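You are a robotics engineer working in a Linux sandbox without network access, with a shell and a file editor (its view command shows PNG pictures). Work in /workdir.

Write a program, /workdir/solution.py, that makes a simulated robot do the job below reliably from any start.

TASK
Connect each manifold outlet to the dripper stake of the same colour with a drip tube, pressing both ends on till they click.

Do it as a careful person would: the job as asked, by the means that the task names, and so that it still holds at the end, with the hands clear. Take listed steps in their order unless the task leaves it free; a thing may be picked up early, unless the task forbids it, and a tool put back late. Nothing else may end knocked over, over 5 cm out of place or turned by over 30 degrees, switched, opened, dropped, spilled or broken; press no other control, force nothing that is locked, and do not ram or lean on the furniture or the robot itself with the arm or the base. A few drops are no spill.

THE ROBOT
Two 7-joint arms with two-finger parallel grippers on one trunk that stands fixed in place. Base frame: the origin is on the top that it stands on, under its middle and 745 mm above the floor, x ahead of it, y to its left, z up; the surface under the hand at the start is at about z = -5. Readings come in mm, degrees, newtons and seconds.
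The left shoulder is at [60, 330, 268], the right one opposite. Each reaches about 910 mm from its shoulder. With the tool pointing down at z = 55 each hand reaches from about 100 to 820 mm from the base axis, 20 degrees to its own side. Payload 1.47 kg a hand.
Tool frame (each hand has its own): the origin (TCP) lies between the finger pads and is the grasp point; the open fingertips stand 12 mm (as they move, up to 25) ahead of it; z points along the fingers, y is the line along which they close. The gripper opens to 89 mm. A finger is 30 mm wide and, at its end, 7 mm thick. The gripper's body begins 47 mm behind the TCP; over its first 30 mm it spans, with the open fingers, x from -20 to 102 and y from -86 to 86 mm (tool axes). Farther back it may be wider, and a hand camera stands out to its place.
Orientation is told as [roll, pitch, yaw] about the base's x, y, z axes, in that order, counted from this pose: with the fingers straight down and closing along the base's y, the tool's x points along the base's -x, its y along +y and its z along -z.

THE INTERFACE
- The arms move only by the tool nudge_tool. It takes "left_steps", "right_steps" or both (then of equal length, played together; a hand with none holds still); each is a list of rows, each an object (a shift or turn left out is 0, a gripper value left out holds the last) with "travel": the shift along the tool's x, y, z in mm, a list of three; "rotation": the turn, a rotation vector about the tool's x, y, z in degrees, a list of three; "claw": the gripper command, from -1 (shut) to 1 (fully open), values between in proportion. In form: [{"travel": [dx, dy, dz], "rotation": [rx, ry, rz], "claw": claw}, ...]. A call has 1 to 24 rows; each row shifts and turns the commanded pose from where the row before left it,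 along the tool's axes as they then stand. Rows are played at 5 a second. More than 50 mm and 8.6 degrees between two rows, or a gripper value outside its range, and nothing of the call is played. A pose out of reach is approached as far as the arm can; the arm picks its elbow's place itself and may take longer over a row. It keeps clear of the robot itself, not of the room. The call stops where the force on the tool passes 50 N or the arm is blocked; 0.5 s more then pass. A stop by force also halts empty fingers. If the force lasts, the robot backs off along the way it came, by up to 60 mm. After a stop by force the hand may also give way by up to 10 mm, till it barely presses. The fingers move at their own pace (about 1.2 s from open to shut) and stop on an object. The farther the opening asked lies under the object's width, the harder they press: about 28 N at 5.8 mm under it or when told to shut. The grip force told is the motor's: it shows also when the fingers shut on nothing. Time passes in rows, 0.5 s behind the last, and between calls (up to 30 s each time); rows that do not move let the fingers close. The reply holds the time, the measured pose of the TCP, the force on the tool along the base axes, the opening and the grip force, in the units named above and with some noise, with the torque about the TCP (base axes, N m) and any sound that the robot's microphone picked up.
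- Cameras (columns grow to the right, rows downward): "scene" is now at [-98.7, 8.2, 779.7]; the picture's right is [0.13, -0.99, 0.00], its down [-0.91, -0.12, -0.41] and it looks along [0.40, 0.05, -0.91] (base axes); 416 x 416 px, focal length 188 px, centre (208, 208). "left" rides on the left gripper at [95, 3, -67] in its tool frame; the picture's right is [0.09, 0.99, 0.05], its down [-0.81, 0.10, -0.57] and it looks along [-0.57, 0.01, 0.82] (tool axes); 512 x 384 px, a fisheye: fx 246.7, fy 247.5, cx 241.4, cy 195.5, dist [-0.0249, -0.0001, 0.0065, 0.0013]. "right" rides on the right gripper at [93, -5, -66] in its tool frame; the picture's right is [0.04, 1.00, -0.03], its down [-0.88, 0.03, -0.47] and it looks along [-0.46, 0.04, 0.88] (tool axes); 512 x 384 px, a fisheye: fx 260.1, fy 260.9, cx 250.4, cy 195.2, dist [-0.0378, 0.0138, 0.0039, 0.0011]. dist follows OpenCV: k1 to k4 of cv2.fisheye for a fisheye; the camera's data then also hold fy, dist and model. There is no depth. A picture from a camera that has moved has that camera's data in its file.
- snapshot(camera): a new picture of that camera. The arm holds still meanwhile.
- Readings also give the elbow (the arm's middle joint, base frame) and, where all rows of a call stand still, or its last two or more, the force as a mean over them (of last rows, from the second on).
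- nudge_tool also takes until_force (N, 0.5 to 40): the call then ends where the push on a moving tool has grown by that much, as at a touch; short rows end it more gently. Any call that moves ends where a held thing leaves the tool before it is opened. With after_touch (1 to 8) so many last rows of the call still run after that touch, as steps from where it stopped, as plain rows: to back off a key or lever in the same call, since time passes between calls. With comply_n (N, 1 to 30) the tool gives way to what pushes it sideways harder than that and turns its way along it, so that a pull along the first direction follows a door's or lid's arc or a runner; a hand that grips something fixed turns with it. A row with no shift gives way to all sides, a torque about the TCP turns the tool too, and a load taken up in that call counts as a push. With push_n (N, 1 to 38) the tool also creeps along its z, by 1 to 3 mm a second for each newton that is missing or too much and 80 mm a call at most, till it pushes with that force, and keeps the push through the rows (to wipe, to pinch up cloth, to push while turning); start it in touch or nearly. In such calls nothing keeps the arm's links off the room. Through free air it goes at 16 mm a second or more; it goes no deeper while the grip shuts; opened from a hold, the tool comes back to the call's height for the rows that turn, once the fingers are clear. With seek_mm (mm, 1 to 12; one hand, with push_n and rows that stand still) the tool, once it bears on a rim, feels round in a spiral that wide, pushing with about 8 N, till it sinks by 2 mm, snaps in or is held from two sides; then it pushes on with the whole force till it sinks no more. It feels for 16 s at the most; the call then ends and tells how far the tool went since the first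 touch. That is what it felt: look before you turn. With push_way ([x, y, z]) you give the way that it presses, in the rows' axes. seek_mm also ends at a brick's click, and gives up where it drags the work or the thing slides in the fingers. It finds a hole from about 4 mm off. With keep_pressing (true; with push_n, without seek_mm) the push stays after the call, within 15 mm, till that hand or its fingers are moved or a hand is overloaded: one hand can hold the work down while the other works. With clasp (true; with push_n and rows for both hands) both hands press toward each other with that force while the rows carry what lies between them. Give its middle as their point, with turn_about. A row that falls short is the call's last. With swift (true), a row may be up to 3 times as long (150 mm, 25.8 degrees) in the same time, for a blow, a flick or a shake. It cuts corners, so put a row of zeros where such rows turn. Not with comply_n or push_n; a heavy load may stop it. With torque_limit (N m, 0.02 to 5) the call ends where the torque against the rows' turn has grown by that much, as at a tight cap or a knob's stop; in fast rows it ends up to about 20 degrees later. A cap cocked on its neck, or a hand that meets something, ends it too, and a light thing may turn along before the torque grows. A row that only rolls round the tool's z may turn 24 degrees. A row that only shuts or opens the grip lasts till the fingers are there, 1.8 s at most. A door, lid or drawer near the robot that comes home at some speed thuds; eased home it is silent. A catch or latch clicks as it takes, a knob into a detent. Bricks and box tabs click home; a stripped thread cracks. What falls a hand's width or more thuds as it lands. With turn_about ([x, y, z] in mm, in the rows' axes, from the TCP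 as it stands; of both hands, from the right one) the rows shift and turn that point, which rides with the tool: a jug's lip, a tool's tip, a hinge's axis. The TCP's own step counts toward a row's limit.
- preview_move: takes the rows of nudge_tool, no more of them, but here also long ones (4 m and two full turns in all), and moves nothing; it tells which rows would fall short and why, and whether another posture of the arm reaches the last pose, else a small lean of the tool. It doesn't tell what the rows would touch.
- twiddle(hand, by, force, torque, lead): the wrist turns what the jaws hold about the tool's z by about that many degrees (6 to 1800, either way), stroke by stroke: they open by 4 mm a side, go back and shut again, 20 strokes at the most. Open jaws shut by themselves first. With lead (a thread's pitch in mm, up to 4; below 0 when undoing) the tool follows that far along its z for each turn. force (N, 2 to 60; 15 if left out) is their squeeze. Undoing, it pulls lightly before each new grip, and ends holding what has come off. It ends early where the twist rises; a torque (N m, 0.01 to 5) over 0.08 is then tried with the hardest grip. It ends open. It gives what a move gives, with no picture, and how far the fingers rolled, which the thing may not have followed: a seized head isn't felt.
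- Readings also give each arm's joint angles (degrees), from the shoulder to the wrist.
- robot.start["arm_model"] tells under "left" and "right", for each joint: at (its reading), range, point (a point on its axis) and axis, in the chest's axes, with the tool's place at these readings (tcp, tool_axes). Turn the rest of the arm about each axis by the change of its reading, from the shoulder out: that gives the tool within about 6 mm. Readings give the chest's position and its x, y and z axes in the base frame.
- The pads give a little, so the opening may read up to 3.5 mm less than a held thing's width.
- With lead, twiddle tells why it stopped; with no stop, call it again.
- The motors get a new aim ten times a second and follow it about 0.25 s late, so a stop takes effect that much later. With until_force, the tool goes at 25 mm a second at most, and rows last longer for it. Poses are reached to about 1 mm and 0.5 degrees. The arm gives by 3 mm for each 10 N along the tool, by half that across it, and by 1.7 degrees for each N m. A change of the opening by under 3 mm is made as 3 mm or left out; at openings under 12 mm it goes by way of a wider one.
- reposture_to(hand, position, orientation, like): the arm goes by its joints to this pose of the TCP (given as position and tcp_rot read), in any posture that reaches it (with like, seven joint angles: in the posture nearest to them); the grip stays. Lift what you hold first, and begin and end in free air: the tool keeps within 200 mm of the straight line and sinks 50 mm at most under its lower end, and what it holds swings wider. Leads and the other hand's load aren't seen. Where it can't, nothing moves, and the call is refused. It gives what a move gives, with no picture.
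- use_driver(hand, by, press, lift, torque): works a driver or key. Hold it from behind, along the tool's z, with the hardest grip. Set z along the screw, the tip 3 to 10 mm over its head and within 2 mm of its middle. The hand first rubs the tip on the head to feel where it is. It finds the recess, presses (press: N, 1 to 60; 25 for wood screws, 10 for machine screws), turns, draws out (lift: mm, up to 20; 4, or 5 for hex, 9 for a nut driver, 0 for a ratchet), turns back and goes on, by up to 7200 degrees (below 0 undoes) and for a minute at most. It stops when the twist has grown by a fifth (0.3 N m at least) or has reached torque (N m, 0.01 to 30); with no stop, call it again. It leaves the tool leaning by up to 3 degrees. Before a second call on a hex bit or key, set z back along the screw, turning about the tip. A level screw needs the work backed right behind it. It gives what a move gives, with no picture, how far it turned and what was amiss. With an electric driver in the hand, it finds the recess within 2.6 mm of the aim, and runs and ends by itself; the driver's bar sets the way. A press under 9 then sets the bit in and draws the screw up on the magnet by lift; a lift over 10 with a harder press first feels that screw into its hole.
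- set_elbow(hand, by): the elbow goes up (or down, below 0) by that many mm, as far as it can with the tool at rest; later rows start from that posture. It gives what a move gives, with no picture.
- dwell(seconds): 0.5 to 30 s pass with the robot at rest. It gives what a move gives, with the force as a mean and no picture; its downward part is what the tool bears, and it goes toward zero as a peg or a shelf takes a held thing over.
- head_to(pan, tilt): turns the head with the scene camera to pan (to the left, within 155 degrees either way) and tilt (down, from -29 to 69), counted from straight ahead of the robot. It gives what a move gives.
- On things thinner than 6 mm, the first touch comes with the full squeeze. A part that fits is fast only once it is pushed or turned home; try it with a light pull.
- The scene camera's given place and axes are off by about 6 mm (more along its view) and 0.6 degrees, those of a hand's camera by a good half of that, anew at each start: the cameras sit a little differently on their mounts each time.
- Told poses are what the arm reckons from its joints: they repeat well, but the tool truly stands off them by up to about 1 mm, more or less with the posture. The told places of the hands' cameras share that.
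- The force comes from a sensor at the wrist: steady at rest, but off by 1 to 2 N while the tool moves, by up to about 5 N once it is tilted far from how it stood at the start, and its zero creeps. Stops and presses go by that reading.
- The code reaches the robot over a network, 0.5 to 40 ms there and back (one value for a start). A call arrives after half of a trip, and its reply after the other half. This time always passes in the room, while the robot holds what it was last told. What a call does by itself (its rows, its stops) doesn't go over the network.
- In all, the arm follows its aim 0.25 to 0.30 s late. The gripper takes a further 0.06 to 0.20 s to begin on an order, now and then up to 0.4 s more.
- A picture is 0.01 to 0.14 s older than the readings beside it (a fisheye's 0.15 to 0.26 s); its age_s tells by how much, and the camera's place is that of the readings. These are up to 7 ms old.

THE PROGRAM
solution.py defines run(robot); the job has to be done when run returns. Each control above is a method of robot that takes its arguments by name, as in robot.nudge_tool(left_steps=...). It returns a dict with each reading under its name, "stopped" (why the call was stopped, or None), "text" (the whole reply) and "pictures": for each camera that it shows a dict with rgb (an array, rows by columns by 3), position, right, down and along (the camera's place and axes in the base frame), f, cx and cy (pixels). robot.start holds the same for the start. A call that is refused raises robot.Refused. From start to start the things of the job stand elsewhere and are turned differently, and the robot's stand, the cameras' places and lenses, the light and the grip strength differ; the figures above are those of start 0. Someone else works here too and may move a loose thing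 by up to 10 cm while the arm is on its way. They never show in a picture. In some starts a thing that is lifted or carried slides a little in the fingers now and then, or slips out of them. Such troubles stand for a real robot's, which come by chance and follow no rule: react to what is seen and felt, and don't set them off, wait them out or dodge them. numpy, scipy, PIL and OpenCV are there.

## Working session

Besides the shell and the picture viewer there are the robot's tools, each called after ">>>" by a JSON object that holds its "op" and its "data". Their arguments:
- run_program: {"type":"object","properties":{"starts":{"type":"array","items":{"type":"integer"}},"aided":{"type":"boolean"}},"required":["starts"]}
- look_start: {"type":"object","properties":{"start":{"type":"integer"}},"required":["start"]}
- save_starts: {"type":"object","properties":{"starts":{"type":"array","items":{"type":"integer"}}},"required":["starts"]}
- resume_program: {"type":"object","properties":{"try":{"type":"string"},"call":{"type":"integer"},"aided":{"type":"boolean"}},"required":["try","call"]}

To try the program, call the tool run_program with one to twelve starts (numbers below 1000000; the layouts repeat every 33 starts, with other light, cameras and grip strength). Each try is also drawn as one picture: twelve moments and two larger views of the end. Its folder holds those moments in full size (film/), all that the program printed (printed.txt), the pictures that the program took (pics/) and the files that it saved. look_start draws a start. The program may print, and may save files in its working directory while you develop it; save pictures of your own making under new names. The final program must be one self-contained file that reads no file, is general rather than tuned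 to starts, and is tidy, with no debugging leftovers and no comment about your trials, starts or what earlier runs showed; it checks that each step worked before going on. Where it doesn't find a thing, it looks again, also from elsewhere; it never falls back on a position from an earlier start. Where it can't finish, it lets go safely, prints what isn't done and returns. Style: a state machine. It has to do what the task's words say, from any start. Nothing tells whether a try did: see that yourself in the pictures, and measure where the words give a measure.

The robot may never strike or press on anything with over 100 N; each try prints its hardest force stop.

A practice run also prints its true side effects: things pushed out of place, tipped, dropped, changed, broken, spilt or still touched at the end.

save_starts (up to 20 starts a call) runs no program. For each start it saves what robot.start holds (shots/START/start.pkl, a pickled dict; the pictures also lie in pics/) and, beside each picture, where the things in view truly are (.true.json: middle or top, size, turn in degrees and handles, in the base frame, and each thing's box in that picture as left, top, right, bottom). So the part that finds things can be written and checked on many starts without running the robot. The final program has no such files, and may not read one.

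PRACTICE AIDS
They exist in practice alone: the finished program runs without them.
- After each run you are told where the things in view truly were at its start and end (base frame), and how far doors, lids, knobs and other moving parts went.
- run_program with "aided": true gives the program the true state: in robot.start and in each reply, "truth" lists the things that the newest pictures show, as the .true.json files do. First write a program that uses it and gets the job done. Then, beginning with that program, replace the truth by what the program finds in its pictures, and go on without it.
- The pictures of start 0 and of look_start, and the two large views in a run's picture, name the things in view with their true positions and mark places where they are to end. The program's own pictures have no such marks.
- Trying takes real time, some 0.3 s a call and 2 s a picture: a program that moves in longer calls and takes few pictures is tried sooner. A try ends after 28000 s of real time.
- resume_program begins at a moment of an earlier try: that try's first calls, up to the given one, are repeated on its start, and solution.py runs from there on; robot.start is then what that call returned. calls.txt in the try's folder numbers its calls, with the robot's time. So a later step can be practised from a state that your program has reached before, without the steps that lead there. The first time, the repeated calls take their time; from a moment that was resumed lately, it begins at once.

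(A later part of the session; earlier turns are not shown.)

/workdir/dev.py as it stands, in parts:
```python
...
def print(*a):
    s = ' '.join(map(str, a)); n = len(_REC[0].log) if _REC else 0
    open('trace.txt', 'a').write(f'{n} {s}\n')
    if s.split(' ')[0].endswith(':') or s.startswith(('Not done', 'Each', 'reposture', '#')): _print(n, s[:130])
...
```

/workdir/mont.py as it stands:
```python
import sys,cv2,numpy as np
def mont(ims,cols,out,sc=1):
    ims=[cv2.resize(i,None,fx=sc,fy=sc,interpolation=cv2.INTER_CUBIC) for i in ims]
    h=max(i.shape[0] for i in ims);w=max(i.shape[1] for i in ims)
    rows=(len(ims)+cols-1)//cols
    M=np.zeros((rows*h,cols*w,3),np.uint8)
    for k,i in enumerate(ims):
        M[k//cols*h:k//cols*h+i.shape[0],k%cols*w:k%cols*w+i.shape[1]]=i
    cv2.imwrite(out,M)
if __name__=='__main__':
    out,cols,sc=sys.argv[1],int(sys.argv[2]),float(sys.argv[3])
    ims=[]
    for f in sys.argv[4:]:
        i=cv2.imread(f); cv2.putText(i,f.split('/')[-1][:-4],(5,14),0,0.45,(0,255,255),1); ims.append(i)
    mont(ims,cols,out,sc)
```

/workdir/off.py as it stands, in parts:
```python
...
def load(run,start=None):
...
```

>>> {"op": "run_program", "data": {"starts": [47,48,49,51,79,71,69,75,83,85], "aided": true}}

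```text
start 47: the program ran to its end; ended at 921 s after 766 calls; force stops 0; side effects: none; picture: runs/034_start47/film.png
truly, at the start (base frame, mm): drip tube middle [243.0, 333.0, 2.0]; tube connector middle [194.0, 261.0, 6.0], turned -22.0 degrees; tube connector middle [235.0, 246.0, 6.0], turned 163.0 degrees; drip tube middle [301.0, 443.0, 2.0]; tube connector middle [312.0, 352.0, 6.0], turned 8.0 degrees; tube connector middle [363.0, 384.0, 6.0], turned 29.0 degrees; drip tube middle [531.0, 363.0, 2.0]; tube connector middle [561.0, 278.0, 6.0], turned 34.0 degrees; tube connector middle [600.0, 312.0, 6.0], turned -145.0 degrees; drip tube middle [92.0, -118.0, 2.0]; drip tube middle [233.0, -217.0, 2.0]; tube connector middle [207.0, -141.0, 6.0], turned -14.0 degrees; tube connector middle [240.0, -129.0, 6.0], turned 10.0 degrees; white daisy plant middle [784.0, 488.0, 157.0], turned -14.0 degrees; white daisy nursery pot middle [788.0, 493.0, 59.0], turned -108.0 degrees
truly, at the end (base frame, mm): drip tube middle [317.0, 143.0, 159.0]; tube connector middle [249.0, 84.0, 70.0], turned -93.0 degrees; tube connector middle [400.0, 200.0, 111.0], turned -81.0 degrees; drip tube middle [316.0, 170.0, 166.0]; tube connector middle [274.0, 181.0, 71.0], turned -65.0 degrees; tube connector middle [381.0, 128.0, 111.0], turned -80.0 degrees; drip tube middle [302.0, 89.0, 167.0]; tube connector middle [363.0, 55.0, 111.0], turned 67.0 degrees; tube connector middle [261.0, 133.0, 70.0], turned 117.0 degrees; drip tube middle [275.0, -9.0, 169.0]; tube connector middle [344.0, -17.0, 111.0], turned 80.0 degrees; tube connector middle [224.0, -12.0, 70.0], turned 91.0 degrees; drip tube middle [268.0, -23.0, 163.0];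 tube connector middle [325.0, -90.0, 111.0], turned 99.0 degrees; tube connector middle [236.0, 36.0, 70.0], turned 113.0 degrees; lobelia plant middle [521.0, -535.0, 118.0], turned -14.0 degrees
766 Each outlet is connected to its stake.
calls 766 real 1836 cpu 27

start 48: the program ran to its end; ended at 1162 s after 923 calls; force stops 1, the hardest at 111 N; side effects: none; picture: runs/034_start48/film.png
truly, at the start (base frame, mm): drip tube middle [8.0, 174.0, 1.0]; drip tube middle [256.0, 247.0, 1.0]; tube connector middle [236.0, 161.0, 6.0], turned 170.0 degrees; tube connector middle [278.0, 162.0, 6.0], turned 3.0 degrees; drip tube middle [529.0, 147.0, 1.0]; tube connector middle [428.0, 160.0, 6.0], turned -79.0 degrees; tube connector middle [488.0, 53.0, 6.0], turned 139.0 degrees; drip tube middle [332.0, -455.0, 3.0]; tube connector middle [238.0, -441.0, 6.0], turned 59.0 degrees; tube connector middle [310.0, -357.0, 7.0], turned 102.0 degrees; drip tube middle [398.0, -444.0, 1.0]; tube connector middle [385.0, -348.0, 6.0], turned 172.0 degrees; tube connector middle [468.0, -382.0, 6.0], turned -30.0 degrees; white daisy plant middle [546.0, 487.0, 156.0], turned 8.0 degrees; white daisy nursery pot middle [548.0, 493.0, 58.0], turned -85.0 degrees
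truly, at the end (base frame, mm): drip tube middle [249.0, -11.0, 162.0]; tube connector middle [210.0, -93.0, 72.0], turned -106.0 degrees; tube connector middle [304.0, 73.0, 114.0], turned -72.0 degrees; drip tube middle [280.0, -173.0, 169.0]; tube connector middle [217.0, -142.0, 72.0], turned -119.0 degrees; tube connector middle [349.0, -224.0, 114.0], turned -99.0 degrees; drip tube middle [259.0, -42.0, 170.0]; tube connector middle [203.0, -44.0, 72.0], turned -79.0 degrees; tube connector middle [327.0, -76.0, 114.0], turned -56.0 degrees; drip tube middle [236.0, 20.0, 166.0]; tube connector middle [316.0, -1.0, 114.0], turned 93.0 degrees; tube connector middle [196.0, 6.0, 72.0], turned 65.0 degrees; drip tube middle [273.0, -186.0, 171.0]; tube connector middle [224.0, -192.0, 72.0], turned -77.0 degrees; tube connector middle [338.0, -150.0, 114.0], turned -60.0 degrees; white daisy plant middle [546.0, 487.0, 156.0], turned 8.0 degrees
129 seat: the left hand fell short of [ 221. -192.  106.]
449 take: the right hand has lost its connector
923 Each outlet is connected to its stake.
calls 923 real 2317 cpu 33

start 49: the program ran to its end; ended at 1000 s after 833 calls; force stops 0; side effects: none; picture: runs/034_start49/film.png
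truly, at the start (base frame, mm): drip tube middle [246.0, 183.0, 3.0]; tube connector middle [194.0, 103.0, 8.0], turned -19.0 degrees; tube connector middle [276.0, 95.0, 8.0], turned 180.0 degrees; drip tube middle [422.0, 196.0, 3.0]; tube connector middle [345.0, 156.0, 8.0], turned -27.0 degrees; tube connector middle [405.0, 99.0, 8.0], turned 148.0 degrees; drip tube middle [512.0, 93.0, 3.0]; tube connector middle [516.0, 4.0, 8.0], turned 23.0 degrees; tube connector middle [574.0, 25.0, 8.0], turned -153.0 degrees; drip tube middle [133.0, -507.0, 3.0]; tube connector middle [121.0, -416.0, 8.0], turned 171.0 degrees; tube connector middle [170.0, -431.0, 8.0], turned -177.0 degrees; drip tube middle [280.0, -492.0, 3.0]; tube connector middle [246.0, -415.0, 8.0], turned 9.0 degrees; tube connector middle [274.0, -405.0, 8.0], turned -165.0 degrees
truly, at the end (base frame, mm): drip tube middle [286.0, -112.0, 173.0]; tube connector middle [233.0, -96.0, 74.0], turned -119.0 degrees; tube connector middle [345.0, -158.0, 116.0], turned -69.0 degrees; drip tube middle [264.0, -249.0, 173.0]; tube connector middle [337.0, -232.0, 116.0], turned 74.0 degrees; tube connector middle [217.0, -245.0, 75.0], turned 27.0 degrees; drip tube middle [284.0, -43.0, 169.0]; tube connector middle [238.0, -47.0, 74.0], turned -98.0 degrees; tube connector middle [352.0, -83.0, 116.0], turned -72.0 degrees; drip tube middle [270.0, -246.0, 171.0]; tube connector middle [223.0, -196.0, 74.0], turned -163.0 degrees; tube connector middle [330.0, -307.0, 116.0], turned -123.0 degrees; drip tube middle [285.0, -78.0, 163.0]; tube connector middle [228.0, -146.0, 74.0], turned -127.0 degrees; tube connector middle [359.0, -9.0, 116.0], turned -98.0 degrees; lobelia plant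 middle [591.0, -717.0, 119.0], turned -6.0 degrees
646 # parted right [ 258.1 -401.     9.1] 18.0
833 Each outlet is connected to its stake.
calls 833 real 1975 cpu 26

start 51: the program ran to its end; ended at 1025 s after 866 calls; force stops 0; side effects: none; picture: runs/034_start51/film.png
truly, at the start (base frame, mm): drip tube middle [100.0, 177.0, 2.0]; tube connector middle [109.0, 88.0, 6.0], turned 26.0 degrees; tube connector middle [153.0, 107.0, 6.0], turned 179.0 degrees; drip tube middle [229.0, 277.0, 2.0]; tube connector middle [252.0, 193.0, 6.0], turned -167.0 degrees; tube connector middle [272.0, 205.0, 6.0], turned 18.0 degrees; drip tube middle [512.0, 172.0, 2.0]; tube connector middle [458.0, 94.0, 6.0], turned -17.0 degrees; tube connector middle [542.0, 84.0, 6.0], turned 177.0 degrees; drip tube middle [214.0, -503.0, 2.0]; tube connector middle [157.0, -425.0, 6.0], turned -161.0 degrees; tube connector middle [256.0, -418.0, 6.0], turned -7.0 degrees; drip tube middle [301.0, -413.0, 2.0]; tube connector middle [237.0, -342.0, 6.0], turned -153.0 degrees; tube connector middle [319.0, -324.0, 6.0], turned 12.0 degrees
truly, at the end (base frame, mm): drip tube middle [260.0, -36.0, 162.0]; tube connector middle [309.0, 52.0, 113.0], turned 87.0 degrees; tube connector middle [213.0, -112.0, 72.0], turned 89.0 degrees; drip tube middle [259.0, -55.0, 164.0]; tube connector middle [205.0, -63.0, 71.0], turned -131.0 degrees; tube connector middle [329.0, -97.0, 113.0], turned -82.0 degrees; drip tube middle [271.0, -187.0, 171.0]; tube connector middle [225.0, -212.0, 72.0], turned -129.0 degrees; tube connector middle [339.0, -171.0, 113.0], turned -58.0 degrees; drip tube middle [271.0, -207.0, 166.0]; tube connector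 middle [219.0, -162.0, 72.0], turned -131.0 degrees; tube connector middle [349.0, -245.0, 113.0], turned -95.0 degrees; drip tube middle [244.0, -22.0, 170.0]; tube connector middle [199.0, -13.0, 71.0], turned -66.0 degrees; tube connector middle [319.0, -23.0, 113.0], turned -66.0 degrees; white daisy plant middle [558.0, 462.0, 157.0], turned 8.0 degrees
197 reposture refused right
252 take: the hanging connector is out of reach
375 # parted left [262.3 198.1   5.4] -18.0
865 Each outlet is connected to its stake.
calls 865 real 1953 cpu 29

start 79: the program ran to its end; ended at 1040 s after 849 calls; force stops 0; side effects: none; picture: runs/034_start79/film.png
truly, at the start (base frame, mm): drip tube middle [208.0, 452.0, -2.0]; tube connector middle [148.0, 379.0, 2.0], turned -12.0 degrees; tube connector middle [235.0, 361.0, 2.0], turned 172.0 degrees; drip tube middle [354.0, 433.0, 2.0]; tube connector middle [352.0, 351.0, 3.0], turned -148.0 degrees; tube connector middle [372.0, 354.0, 2.0], turned -164.0 degrees; drip tube middle [434.0, 421.0, -2.0]; tube connector middle [459.0, 338.0, 2.0], turned 95.0 degrees; tube connector middle [496.0, 359.0, 2.0], turned -152.0 degrees; drip tube middle [202.0, -220.0, -2.0]; tube connector middle [207.0, -131.0, 2.0], turned 150.0 degrees; tube connector middle [256.0, -151.0, 2.0], turned 152.0 degrees; drip tube middle [354.0, -253.0, -2.0]; tube connector middle [326.0, -161.0, 2.0], turned 8.0 degrees; tube connector middle [418.0, -185.0, 2.0], turned -25.0 degrees; white daisy plant middle [719.0, 578.0, 153.0], turned -8.0 degrees
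truly, at the end (base frame, mm): drip tube middle [293.0, 208.0, 162.0]; tube connector middle [249.0, 213.0, 66.0], turned -33.0 degrees; tube connector middle [362.0, 172.0, 107.0], turned -69.0 degrees; drip tube middle [274.0, 13.0, 160.0]; tube connector middle [229.0, 64.0, 66.0], turned -23.0 degrees; tube connector middle [333.0, -51.0, 107.0], turned -68.0 degrees; drip tube middle [298.0, 182.0, 155.0]; tube connector middle [236.0, 113.0, 66.0], turned -86.0 degrees; tube connector middle [372.0, 247.0, 107.0], turned -72.0 degrees; drip tube middle [268.0, 6.0, 163.0]; tube connector middle [223.0, 14.0, 66.0], turned -113.0 degrees; tube connector middle [343.0, 24.0, 107.0], turned -123.0 degrees; drip tube middle [298.0, 156.0, 158.0]; tube connector middle [353.0, 98.0, 107.0], turned 70.0 degrees; tube connector middle [242.0, 163.0, 66.0], turned 105.0 degrees; lobelia plant middle [581.0, -469.0, 114.0], turned -8.0 degrees
653 # laid left 2.8 0 45.0
690 # parted right [573.5  33.1   2. ] 18.0
836 # doubt right
849 Each outlet is connected to its stake.
calls 849 real 1927 cpu 28

start 71: the program ran to its end; ended at 1103 s after 929 calls; force stops 0; side effects: none; picture: runs/034_start71/film.png
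truly, at the start (base frame, mm): drip tube middle [230.0, 257.0, 5.0]; tube connector middle [130.0, 251.0, 5.0], turned -88.0 degrees; tube connector middle [200.0, 162.0, 5.0], turned 154.0 degrees; drip tube middle [257.0, 281.0, 1.0]; tube connector middle [299.0, 216.0, 5.0], turned 35.0 degrees; tube connector middle [322.0, 218.0, 5.0], turned 46.0 degrees; drip tube middle [598.0, 181.0, 3.0]; tube connector middle [571.0, 100.0, 5.0], turned 164.0 degrees; tube connector middle [540.0, 125.0, 6.0], turned 155.0 degrees; drip tube middle [255.0, -396.0, 1.0]; tube connector middle [245.0, -307.0, 5.0], turned 170.0 degrees; tube connector middle [291.0, -318.0, 5.0], turned -5.0 degrees; drip tube middle [419.0, -371.0, 1.0]; tube connector middle [336.0, -357.0, 5.0], turned -132.0 degrees; tube connector middle [390.0, -269.0, 5.0], turned 19.0 degrees
truly, at the end (base frame, mm): drip tube middle [293.0, 75.0, 166.0]; tube connector middle [247.0, 66.0, 71.0], turned -103.0 degrees; tube connector middle [365.0, 44.0, 112.0], turned -63.0 degrees; drip tube middle [300.0, 44.0, 158.0]; tube connector middle [250.0, -34.0, 70.0], turned -179.0 degrees; tube connector middle [363.0, 120.0, 112.0], turned -125.0 degrees; drip tube middle [302.0, -14.0, 167.0]; tube connector middle [368.0, -31.0, 112.0], turned 107.0 degrees; tube connector middle [249.0, 15.0, 70.0], turned 175.0 degrees; drip tube middle [302.0, -130.0, 170.0]; tube connector middle [253.0, -135.0, 70.0], turned -95.0 degrees; tube connector middle [370.0, -106.0, 112.0], turned -114.0 degrees; drip tube middle [298.0, -139.0, 162.0]; tube connector middle [373.0, -181.0, 112.0], turned 110.0 degrees; tube connector middle [252.0, -85.0, 70.0], turned 149.0 degrees; white daisy plant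 middle [652.0, 502.0, 156.0], turned 2.0 degrees
229 take: the left hand has lost its connector
391 take: the hanging connector is not to be seen
416 take: the hanging connector is out of reach
743 # laid left 2.8 0 45.0
780 # parted left [596.5  73.    5.4] 0.0
929 Each outlet is connected to its stake.
calls 929 real 2072 cpu 33

start 69: the program ran to its end; ended at 1268 s after 1057 calls; force stops 0; side effects: none; picture: runs/034_start69/film.png
truly, at the start (base frame, mm): drip tube middle [149.0, 207.0, -1.0]; tube connector middle [77.0, 155.0, 4.0], turned -25.0 degrees; tube connector middle [140.0, 112.0, 4.0], turned 152.0 degrees; drip tube middle [232.0, 253.0, -1.0]; tube connector middle [205.0, 159.0, 4.0], turned -16.0 degrees; tube connector middle [281.0, 182.0, 4.0], turned -168.0 degrees; drip tube middle [380.0, 278.0, -1.0]; tube connector middle [357.0, 188.0, 4.0], turned 1.0 degrees; tube connector middle [420.0, 199.0, 4.0], turned 9.0 degrees; drip tube middle [180.0, -486.0, -1.0]; tube connector middle [152.0, -395.0, 4.0], turned -179.0 degrees; tube connector middle [228.0, -410.0, 4.0], turned -10.0 degrees; drip tube middle [340.0, -465.0, -1.0]; tube connector middle [349.0, -371.0, 4.0], turned 172.0 degrees; tube connector middle [421.0, -421.0, 4.0], turned -47.0 degrees; lobelia plant middle [611.0, -633.0, 115.0], turned -2.0 degrees
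truly, at the end (base frame, mm): drip tube middle [256.0, -192.0, 164.0]; tube connector middle [325.0, -240.0, 111.0], turned 84.0 degrees; tube connector middle [211.0, -136.0, 69.0], turned 106.0 degrees; drip tube middle [274.0, -49.0, 167.0]; tube connector middle [215.0, -36.0, 69.0], turned -155.0 degrees; tube connector middle [331.0, -90.0, 111.0], turned -103.0 degrees; drip tube middle [260.0, -172.0, 169.0]; tube connector middle [210.0, -186.0, 69.0], turned -129.0 degrees; tube connector middle [328.0, -165.0, 111.0], turned -68.0 degrees; drip tube middle [270.0, -12.0, 158.0]; tube connector middle [337.0, 60.0, 111.0], turned 104.0 degrees; tube connector middle [214.0, -86.0, 69.0], turned 68.0 degrees; drip tube middle [267.0, 23.0, 163.0]; tube connector middle [334.0, -15.0, 111.0], turned 61.0 degrees; tube connector middle [217.0, 14.0, 69.0], turned 8.0 degrees; lobelia plant middle [611.0, -633.0, 115.0], turned -2.0 degrees
265 seat: the connector has slid in the jaws
489 press: the connector did not click on
847 take: the hanging connector is not where it was seen
921 take: the hanging connector is out of reach
947 take: the hanging connector is out of reach
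1057 Each outlet is connected to its stake.
calls 1057 real 2425 cpu 41

start 75: the program ran to its end; ended at 1074 s after 897 calls; force stops 0; side effects: none; picture: runs/034_start75/film.png
truly, at the start (base frame, mm): drip tube middle [184.0, 200.0, 6.0]; tube connector middle [93.0, 245.0, 6.0], turned -168.0 degrees; tube connector middle [126.0, 109.0, 6.0], turned 172.0 degrees; drip tube middle [208.0, 183.0, 1.0]; tube connector middle [193.0, 99.0, 6.0], turned -162.0 degrees; tube connector middle [257.0, 103.0, 6.0], turned -152.0 degrees; drip tube middle [443.0, 238.0, 1.0]; tube connector middle [467.0, 144.0, 6.0], turned -158.0 degrees; tube connector middle [518.0, 195.0, 6.0], turned -132.0 degrees; drip tube middle [204.0, -476.0, 1.0]; tube connector middle [210.0, -377.0, 6.0], turned 166.0 degrees; tube connector middle [290.0, -439.0, 6.0], turned -49.0 degrees; drip tube middle [492.0, -482.0, 1.0]; tube connector middle [430.0, -412.0, 6.0], turned -155.0 degrees; tube connector middle [500.0, -392.0, 6.0], turned 12.0 degrees; white daisy plant middle [571.0, 487.0, 156.0], turned 9.0 degrees
truly, at the end (base frame, mm): drip tube middle [292.0, -18.0, 161.0]; tube connector middle [244.0, -98.0, 72.0], turned -138.0 degrees; tube connector middle [335.0, 69.0, 114.0], turned -130.0 degrees; drip tube middle [317.0, -172.0, 168.0]; tube connector middle [252.0, -148.0, 72.0], turned -123.0 degrees; tube connector middle [384.0, -227.0, 114.0], turned -101.0 degrees; drip tube middle [288.0, -40.0, 165.0]; tube connector middle [236.0, -49.0, 72.0], turned -95.0 degrees; tube connector middle [360.0, -79.0, 114.0], turned -53.0 degrees; drip tube middle [306.0, -183.0, 172.0]; tube connector middle [260.0, -197.0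, 72.0], turned -121.0 degrees; tube connector middle [372.0, -153.0, 114.0], turned -108.0 degrees; drip tube middle [273.0, 8.0, 171.0]; tube connector middle [348.0, -5.0, 114.0], turned 114.0 degrees; tube connector middle [228.0, 0.0, 72.0], turned 98.0 degrees; white daisy plant middle [571.0, 487.0, 156.0], turned 9.0 degrees
710 # laid left 2.8 -18 45.0
747 # parted left [557.1  83.5   6.7] -18.0
897 Each outlet is connected to its stake.
calls 897 real 2011 cpu 29

start 83: the program ran to its end; ended at 2130 s after 1720 calls; force stops 0; side effects: none; picture: runs/034_start83/film.png
truly, at the start (base frame, mm): drip tube middle [112.0, 199.0, 4.0]; tube connector middle [130.0, 107.0, 8.0], turned 29.0 degrees; tube connector middle [191.0, 154.0, 8.0], turned -149.0 degrees; drip tube middle [316.0, 174.0, 4.0]; tube connector middle [235.0, 124.0, 8.0], turned -31.0 degrees; tube connector middle [319.0, 78.0, 8.0], turned 157.0 degrees; drip tube middle [551.0, 109.0, 4.0]; tube connector middle [503.0, 32.0, 8.0], turned -14.0 degrees; tube connector middle [548.0, 27.0, 8.0], turned -34.0 degrees; drip tube middle [316.0, -479.0, 4.0]; tube connector middle [292.0, -399.0, 8.0], turned 4.0 degrees; tube connector middle [318.0, -392.0, 8.0], turned -180.0 degrees; drip tube middle [544.0, -429.0, 4.0]; tube connector middle [522.0, -341.0, 8.0], turned 175.0 degrees; tube connector middle [579.0, -349.0, 8.0], turned 2.0 degrees; white daisy plant middle [623.0, 391.0, 159.0], turned 3.0 degrees
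truly, at the end (base frame, mm): drip tube middle [281.0, -65.0, 172.0]; tube connector middle [231.0, -58.0, 73.0], turned -125.0 degrees; tube connector middle [351.0, -75.0, 114.0], turned -80.0 degrees; drip tube middle [301.0, -243.0, 168.0]; tube connector middle [240.0, -207.0, 73.0], turned -162.0 degrees; tube connector middle [364.0, -300.0, 114.0], turned -106.0 degrees; drip tube middle [286.0, -116.0, 170.0]; tube connector middle [235.0, -107.0, 73.0], turned -112.0 degrees; tube connector middle [355.0, -150.0, 114.0], turned -96.0 degrees; drip tube middle [548.0, 4.0, 18.0]; tube connector middle [568.0, 117.0, 14.0], turned 6.0 degrees; tube connector middle [479.0, -90.0, 8.0], turned 157.0 degrees; drip tube middle [289.0, -246.0, 171.0]; tube connector middle [244.0, -257.0, 73.0], turned -141.0 degrees; tube connector middle [360.0, -225.0, 114.0], turned -116.0 degrees; white daisy plant middle [623.0, 391.0, 159.0], turned 3.0 degrees
128 bring: the left hand fell short of [ 357. -217.  158.]
155 bring: the ports are out of reach
170 # laid left 8.2 45 15.0
526 take: the hanging connector is not to be seen
686 take: the hanging connector is not to be seen
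874 # laid right 2.8 -18 45.0
937 take: the hanging connector is not to be seen
960 take: the hanging connector is not where it was seen
1012 take: the hanging connector is out of reach
1041 take: the hanging connector is out of reach
1070 take: the hanging connector is out of reach
1084 # laid right 8.2 45 45.0
1129 take: the hanging connector is not to be seen
1146 take: the hanging connector is not to be seen
1168 take: the hanging connector is not where it was seen
1181 # laid left 8.2 0 45.0
1253 take: the left hand fell short of [518. -98. 259.]
1274 take: the left hand fell short of [ 525. -118.  260.]
1325 take: the hanging connector is not to be seen
1367 take: the hanging connector is not to be seen
1384 take: the hanging connector is not to be seen
1401 take: the hanging connector is not to be seen
1415 # laid right 8.2 45 45.0
1473 # laid left 2.8 0 45.0
1523 take: the hanging connector is not where it was seen
1540 take: the hanging connector is not to be seen
1557 take: the hanging connector is not to be seen
1570 # laid left 8.2 18 45.0
1641 take: the left hand fell short of [526. -98. 264.]
1695 press: the connector did not click on
1708 # laid left 8.2 45 15.0
1720 Not done: stake 1 from the left is not connected to its outlet.
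calls 1720 real 3743 cpu 81

start 85: the program ran to its end; ended at 936 s after 746 calls; force stops 0; side effects: none; picture: runs/034_start85/film.png
truly, at the start (base frame, mm): drip tube middle [217.0, 235.0, 1.0]; tube connector middle [134.0, 179.0, 5.0], turned -39.0 degrees; tube connector middle [242.0, 140.0, 5.0], turned 175.0 degrees; drip tube middle [367.0, 219.0, 1.0]; tube connector middle [312.0, 145.0, 5.0], turned -19.0 degrees; tube connector middle [382.0, 129.0, 5.0], turned 171.0 degrees; drip tube middle [420.0, 226.0, 3.0]; tube connector middle [408.0, 137.0, 6.0], turned -6.0 degrees; tube connector middle [462.0, 148.0, 5.0], turned 11.0 degrees; drip tube middle [259.0, -405.0, 1.0]; tube connector middle [247.0, -321.0, 5.0], turned -3.0 degrees; tube connector middle [294.0, -323.0, 5.0], turned -4.0 degrees; drip tube middle [476.0, -408.0, 1.0]; tube connector middle [394.0, -393.0, 5.0], turned 64.0 degrees; tube connector middle [404.0, -355.0, 5.0], turned 73.0 degrees
truly, at the end (base frame, mm): drip tube middle [312.0, -58.0, 164.0]; tube connector middle [255.0, -55.0, 71.0], turned -106.0 degrees; tube connector middle [373.0, -106.0, 112.0], turned -66.0 degrees; drip tube middle [298.0, -13.0, 168.0]; tube connector middle [373.0, -31.0, 112.0], turned 99.0 degrees; tube connector middle [256.0, -5.0, 71.0], turned 83.0 degrees; drip tube middle [307.0, -30.0, 161.0]; tube connector middle [255.0, -104.0, 71.0], turned -105.0 degrees; tube connector middle [373.0, 44.0, 113.0], turned -66.0 degrees; drip tube middle [301.0, -197.0, 170.0]; tube connector middle [254.0, -204.0, 71.0], turned -137.0 degrees; tube connector middle [372.0, -181.0, 112.0], turned -113.0 degrees; drip tube middle [312.0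, -190.0, 166.0]; tube connector middle [371.0, -255.0, 112.0], turned 80.0 degrees; tube connector middle [254.0, -154.0, 71.0], turned 59.0 degrees; lobelia plant middle [668.0, -640.0, 117.0], turned -1.0 degrees
746 Each outlet is connected to its stake.
calls 746 real 1816 cpu 24
```

```bash
cd /workdir; cat > t36.py <<'E'
exec(open('/workdir/off.py').read())
A,V=load(*sys.argv[1:3])
for i,(n,k,r,note) in enumerate(A.log):
    if r.get('stopped') and ('limit' in r['stopped'] or 'blocked' in r['stopped']): print(i+1,note['state'],{a:b for a,b in k.items() if 'steps' not in a},r['stopped'][:200])
E
python3 t36.py 34 48; grep -E " (over|seat|press)" runs/034_start48/trace.txt | cut -c1-120
```

```text
332 seat {'push_n': 10.0, 'seek_mm': 3.0, 'push_way': [0.7071067811865476, 0.0, 0.7071067811865475]} stopped in row 2 (right hand): the force on the tool passed its limit at 111 N (the readings are from after the stop); the commanded pose is now the measured one
124 over left -245 0.0 n,y,m[2.2 0.4 0.5] tilt 0/1
128 seat left 11.5 5.4 [-5.5 -5.1] 17 
129 seat: the left hand fell short of [ 221. -192.  106.]
185 over left -245 -0.5 n,y,m[ 2.1  0.6 -0. ] tilt 0/2
191 seat left 10.9 6.1 [-2.5 -1.5] 14 
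221 press left 6/6.2/-0 10/5.9/1 14/5.9/2 18/5.6/3 23/5.3/3 26/4.3/3 31/4.3/4 28/1.0/4 snap 26/0.9/3 22/0.9/3 21/0.9/3 1
223 over right -102 0.0 n,y,m[ 0.7 -0.5  0.1] tilt 0/3
227 seat right 9.2 5.3 [-1.6 -1.5] 6 
247 press right 9/5.3/0 16/4.9/0 20/4.1/1 18/0.4/1 snap 10/0.4/0 6/0.5/2 3/0.5/2 0/0.5/2 -1/0.5/2 -5/0.5/2 4/0.5/2 15/0.
328 over right 190 -1.0 n,y,m[-0.5 -0.4  0.3] tilt 0/5
332 seat right 10.3 -5.4 [-1.1  0.9] 10 snap
341 press right snap -5/-5.4/6 10/-5.4/6 19/-5.4/6 26/-5.4/5 29/-5.4/6 23/-5.4/6 19/-5.4/5 12/-5.3/7 4/-5.4/5
343 over left 108 0.0 n,y,m[0.4 0.  0.6] tilt 0/1
349 seat left 10.2 5.5 [-0.6  1.9] 17 
374 press left 8/5.5/-1 11/5.5/-2 19/5.5/-2 22/5.1/-1 24/4.7/-1 20/0.2/-1 snap 19/0.1/-1 17/0.1/-1 13/0.2/-1 8/0.1/-1 6/
505 over right 190 -1.0 n,y,m[-0.1  0.2 -0.3] tilt 0/3
509 seat right 9.5 4.8 [0.3 2.4] 9 
527 press right 9/4.8/2 15/4.1/2 15/2.1/3 snap 9/2.0/2 2/1.9/2 -0/1.9/2 0/2.0/2 -3/1.9/2 7/1.9/2 15/1.4/3 22/0.8/3 23/0.
529 over left 108 0.5 n,y,m[ 0.6 -0.4  0.7] tilt 0/1
534 seat left 10.1 5.5 [0.6 2.1] 8 
554 press left 5/5.6/2 11/5.5/3 18/5.3/3 15/1.9/3 snap 10/1.3/3 7/1.2/3 4/1.1/3 2/1.2/3 -2/1.2/4 4/1.1/4 11/1.1/5 16/0.9
669 over left -210 0.0 n,y,m[0.4 0.4 0.9] tilt 0/1
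675 seat left 10.7 8.9 [ 0.4 -0.6] 7 
699 press left 7/8.9/2 9/6.9/2 15/6.4/2 20/5.5/3 25/4.9/3 20/0.8/3 snap 16/0.6/2 14/0.6/2 10/0.6/1 6/0.6/1 3/0.6/1 -2/0.
701 over right -108 0.0 n,y,m[0.1 0.1 1. ] tilt 0/2
707 seat right 11.3 6.4 [ 2.  -0.4] 10 
730 press right 10/6.3/4 16/6.1/4 22/5.1/4 26/4.8/4 22/1.0/4 snap 17/1.0/3 11/0.9/3 9/0.9/3 4/0.9/3 -1/1.0/3 1/0.9/3 -3/
849 over right 170 0.0 n,y,m[0.7 0.4 1. ] tilt 0/1
853 seat right 10.0 5.0 [ 1.9 -1.3] 14 
873 press right 12/5.0/3 20/4.9/4 18/2.6/3 25/0.8/3 snap 19/0.8/2 11/0.7/2 2/0.7/2 1/0.6/1 0/0.7/1 -4/0.7/1 9/0.6/1 18/0
875 over left 88 0.0 n,y,m[ 0.9 -0.4  1.3] tilt 0/5
881 seat left 11.9 6.2 [-0.   0.3] 9 
905 press left 8/6.2/0 12/6.2/1 18/5.9/1 22/5.2/1 19/1.6/1 snap 16/1.3/3 13/1.1/3 8/1.1/3 5/1.2/3 2/1.2/3 -0/1.2/3 -4/1.
```

```bash
cd /workdir && wc -l src/*.py && cat src/a_geometry.py src/d_arms.py
```

```text
  111 src/a_geometry.py
  276 src/b_vision.py
  198 src/c_connectors.py
  151 src/d_arms.py
  236 src/e_grips.py
  618 src/f_job.py
 1590 total
"""Connects each manifold outlet to the dripper stake of its colour with a drip tube.

One hand lifts a tube so that its far connector hangs mouth down, and the other hand takes
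that connector. The first hand lets go and takes the end that now hangs. Both connectors are
set on their barbs and pressed till they snap. Lengths are in mm, angles in degrees.
"""
from collections import Counter, namedtuple
from dataclasses import dataclass
from functools import cache
from itertools import combinations, product

import cv2
import numpy as np
from scipy import ndimage
from scipy.optimize import least_squares, linear_sum_assignment
from scipy.spatial.transform import Rotation

HANDS = ("left", "right")
SIDE = {"left": 1, "right": -1}
OTHER = {"left": "right", "right": "left"}
SHOULDER = {hand: np.array([60.0, 330.0 * SIDE[hand], 268.0]) for hand in HANDS}
FEET = np.array([(60.0, 330.0, 60.0), (60.0, -330.0, 60.0), (0.0, 0.0, 52.0)])     # x, y, radius
UP = np.array([0.0, 0.0, 1.0])
FINGERTIP = 24.0                        # ahead of the TCP, with the jaws nearly shut


# ---------------------------------------------------------------- geometry

# yaw is the heading of the hand camera's side, counted on past 180 as the wrist is wound.
Pose = namedtuple("Pose", "p R yaw")


def norm(v):
    return np.linalg.norm(v, axis=-1)


def unit(v):
    v = np.asarray(v, float)
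    return v / np.maximum(norm(v), 1e-9)[..., None]


def wrap(angle):
    return (angle + 180.0) % 360.0 - 180.0


def toward(angle):
    t = np.radians(angle)
    return np.stack([np.cos(t), np.sin(t), 0.0 * t], axis=-1)


def heading(v):
    return float(np.degrees(np.arctan2(v[1], v[0])))


def angle_between(a, b):
    return float(np.degrees(np.arccos(np.clip(unit(a) @ unit(b), -1.0, 1.0))))


def turn(vector):
    return Rotation.from_rotvec(vector, degrees=True).as_matrix()


def turn_vector(R):
    return Rotation.from_matrix(R).as_rotvec(degrees=True)


def at_height(p, z):
    return np.array([p[0], p[1], z])


def tool_axes(yaw, lean=0.0, way=-UP):
    """Axes of a tool that points along `way`, then leans its wrist to the camera's side."""
    z = unit(way)
    x = unit(toward(yaw) - z * (z @ toward(yaw)))
    return np.column_stack([x, np.cross(z, x), z]) @ turn([0.0, -lean, 0.0])


def tool_pose(place, yaw, lean=0.0, way=-UP, point=(0.0, 0.0, 0.0)):
    """The pose that brings `point` of the tool to `place`."""
    R = tool_axes(yaw, lean, way)
    return Pose(np.asarray(place, float) - R @ point, R, yaw)


def shifted(pose, by):
    return pose._replace(p=pose.p + by)


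def yaw_and_swing(R, near):
    """Splits an orientation into a yaw close to `near` and the tilt that remains."""
    axis = unit(np.cross(R[:, 2], -UP))
    upright = turn(axis * angle_between(R[:, 2], -UP)) @ R
    return near + wrap(heading(upright[:, 0]) - near), turn_vector(upright.T @ R)


def between(a, b, t):
    """The pose a share t of the way from a to b; the yaw goes the way that the wrist allows."""
    (yaw_a, swing_a), (yaw_b, swing_b) = yaw_and_swing(a.R, a.yaw), yaw_and_swing(b.R, b.yaw)
    yaw = yaw_a + t * (yaw_b - yaw_a)
    R = tool_axes(yaw) @ turn(swing_a + t * (swing_b - swing_a))
    return Pose(a.p + t * (b.p - a.p), R, yaw)


def turn_needed(a, b):
    (yaw_a, swing_a), (yaw_b, swing_b) = yaw_and_swing(a.R, a.yaw), yaw_and_swing(b.R, b.yaw)
    return abs(yaw_b - yaw_a) + norm(swing_b - swing_a)


def row_between(a, b):
    return {"travel": (a.R.T @ (b.p - a.p)).tolist(), "rotation": turn_vector(a.R.T @ b.R).tolist()}


# ---------------------------------------------------------------- the arms

GIVE = np.array([0.6, 0.6, 0.3])        # mm that an arm yields per newton, along the tool's axes


class Trouble(Exception):
    """A step did not work."""


def claw(opening):
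    return opening / 44.5 - 1.0


class Arms:
    """Moves the hands to poses in the base frame and keeps the latest readings."""

    def __init__(self, robot):
        self.robot = robot
        self.readings = robot.start
        self.sounds = Counter()
        self.stops = Counter()          # by hand: how many of its latest moves were stopped in a row
        self.mounting = {hand: np.zeros(6) for hand in HANDS}
        self.winding = {hand: SIDE[hand] * robot.start[hand + "_joint angles"][6] for hand in HANDS}

    def take_in(self, reply):
        self.readings = reply
        heard = str(reply.get("heard")).replace("snap", "click")
        self.sounds.update(sound for sound in ("click", "pop") if sound in heard)

    def pose(self, hand):
        p = np.array(self.readings[hand + "_position"], float)
        R = Rotation.from_euler("xyz", self.readings[hand + "_tcp_rot"], degrees=True).as_matrix()
        R = R @ tool_axes(180.0)
        return Pose(p, R, yaw_and_swing(R, self.winding[hand])[0])

    def load(self, hand):
        """The force (N) and the torque (N mm) on the tool."""
        return np.array([self.readings[hand + "_ft_force"], self.readings[hand + "_torque"]]) * [[1.0], [1e3]]

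    def opening(self, hand):
        return self.readings[hand + "_opening"]

    def holds(self, hand, grip):
        return abs(self.opening(hand) - 2.0 * grip.radius) < 3.4 and self.readings[hand + "_gripper_force"] > 10.0

    def play(self, rows, **options):
        half_way = {hand: self.pose(hand).yaw - sum(row.get("rotation", UP * 0)[2] for row in hand_rows) / 2
                    for hand, hand_rows in rows.items()}
        self.take_in(self.robot.nudge_tool(**{hand + "_steps": rows[hand] for hand in rows}, **options))
        self.winding.update(half_way)
        return self.readings

    def rows_along(self, paths, step, turn_step=8.4):
        """Rows that take each hand through its poses, the hands keeping pace."""
        legs = {hand: list(zip([self.pose(hand)] + path, path)) for hand, path in paths.items()}
        rows = {hand: [] for hand in paths}
        for together in zip(*legs.values()):
            count = 1 + int(max(max(norm(b.p - a.p) / step, turn_needed(a, b) / turn_step)
                                for a, b in together))
            for hand, (a, b) in zip(legs, together):
                poses = [between(a, b, i / count) for i in range(count + 1)]
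                rows[hand] += [row_between(*pair) for pair in zip(poses, poses[1:])]
        return rows

    def reaches(self, paths):
        rows = self.rows_along(paths, 200.0, 45.0)
        reply = self.robot.preview_move(**{hand + "_steps": rows[hand][:24] for hand in paths})
        return "every row is in reach" in reply["text"]

    def move_together(self, paths, step=45.0, opening=None, must_arrive=True):
        rows = self.rows_along(paths, step)
        if opening is not None:
            for hand_rows in rows.values():
                hand_rows[0]["claw"] = claw(opening)
        for i in range(0, max(map(len, rows.values())), 24):
            reply = self.play({hand: hand_rows[i:i + 24] for hand, hand_rows in rows.items()})
            for hand in paths:
                self.stops[hand] = self.stops[hand] + 1 if reply["stopped"] else 0
            if reply["stopped"]:
                raise Trouble(reply["stopped"])
            if "out of reach" in reply["text"]:
                break
        for hand, path in paths.items():
            if must_arrive and not self.is_at(hand, path[-1]):
                raise Trouble(f"the {hand} hand fell short of {np.round(path[-1].p)}")

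    def is_at(self, hand, pose):
        now = self.pose(hand)
        return norm(now.p - pose.p) < 8.0 and norm(turn_vector(now.R.T @ pose.R)) < 5.0

    def move(self, hand, *path, **options):
        self.move_together({hand: list(path)}, **options)

    def move_exactly(self, hand, goal):
        before = self.load(hand)[0]
        for _ in range(3):
            self.move(hand, goal, step=12.0)
            if norm(self.pose(hand).p - goal.p) < 0.7:
                break
            if norm(self.load(hand)[0]) > norm(before) + 6.0:
                raise Trouble(f"the {hand} hand has met something")

    def touch(self, hand, goal, step=2.0):
        """Moves gently towards a pose; tells whether the hand met something on the way."""
        rows = self.rows_along({hand: [goal]}, step)[hand]
        return any(self.play({hand: rows[i:i + 24]}, until_force=4.0)["stopped"] for i in range(0, len(rows), 24))

    def shake(self, hand):
        """Frees the ends of a tube that have crossed."""
        self.play({hand: [{"travel": [0.0, y, 0.0]} for y in (40.0, -80.0, 80.0, -80.0, 40.0)]}, swift=True)

    def push(self, hand, newtons, tare, pivot):
        """A small step towards pushing straight down with that force, giving way to any other load."""
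        now = self.pose(hand)
        force, torque = self.load(hand) - tare
        missing = 0.75 * (force - newtons * UP)
        missing[2] = np.clip(missing[2], -7.0, 4.0)
        moment = (torque - np.cross(pivot - now.p, force)) @ now.R[:, 1]
        tilt = np.sign(moment) * np.clip((abs(moment) - 30.0 - abs(force[2])) / 45.0, 0.0, 2.5)
        lever = (pivot - now.p) @ now.R
        travel = GIVE * (missing @ now.R) + lever - turn([0.0, tilt, 0.0]) @ lever
        self.play({hand: [{"travel": travel.tolist(), "rotation": [0.0, float(tilt), 0.0]}]})
        return (self.load(hand) - tare)[0]

    def set_jaws(self, hand, opening):
        self.play({hand: [{"claw": claw(opening)}]})

    def rest(self, seconds):
        self.take_in(self.robot.dwell(seconds=seconds))

    def reposture(self, hand, goal):
        """Goes by the joints to a pose, with the elbow up and the wrist unwound; False if it can't."""
        swing = -SIDE[hand] * heading(goal.p - SHOULDER[hand])
        like = [swing, -20.0, 0.0, 120.0, 0.0, 80.0, SIDE[hand] * goal.yaw + swing]
        angles = Rotation.from_matrix(goal.R @ tool_axes(180.0).T).as_euler("xyz", degrees=True)
        try:
            self.take_in(self.robot.reposture_to(hand=hand, position=goal.p.tolist(),
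                                                 orientation=angles.tolist(), like=like))
        except self.robot.Refused:
            return False
        self.winding[hand] = goal.yaw
        if self.readings["stopped"]:
            raise Trouble(self.readings["stopped"])
        return True

    def look(self, hand):
        self.rest(0.5)                  # a picture is older than the pose that comes with it
        picture = self.robot.snapshot(camera=hand)["pictures"][hand]
        return View(picture, self.mounting[hand], self.pose(hand), self.opening(hand))
```

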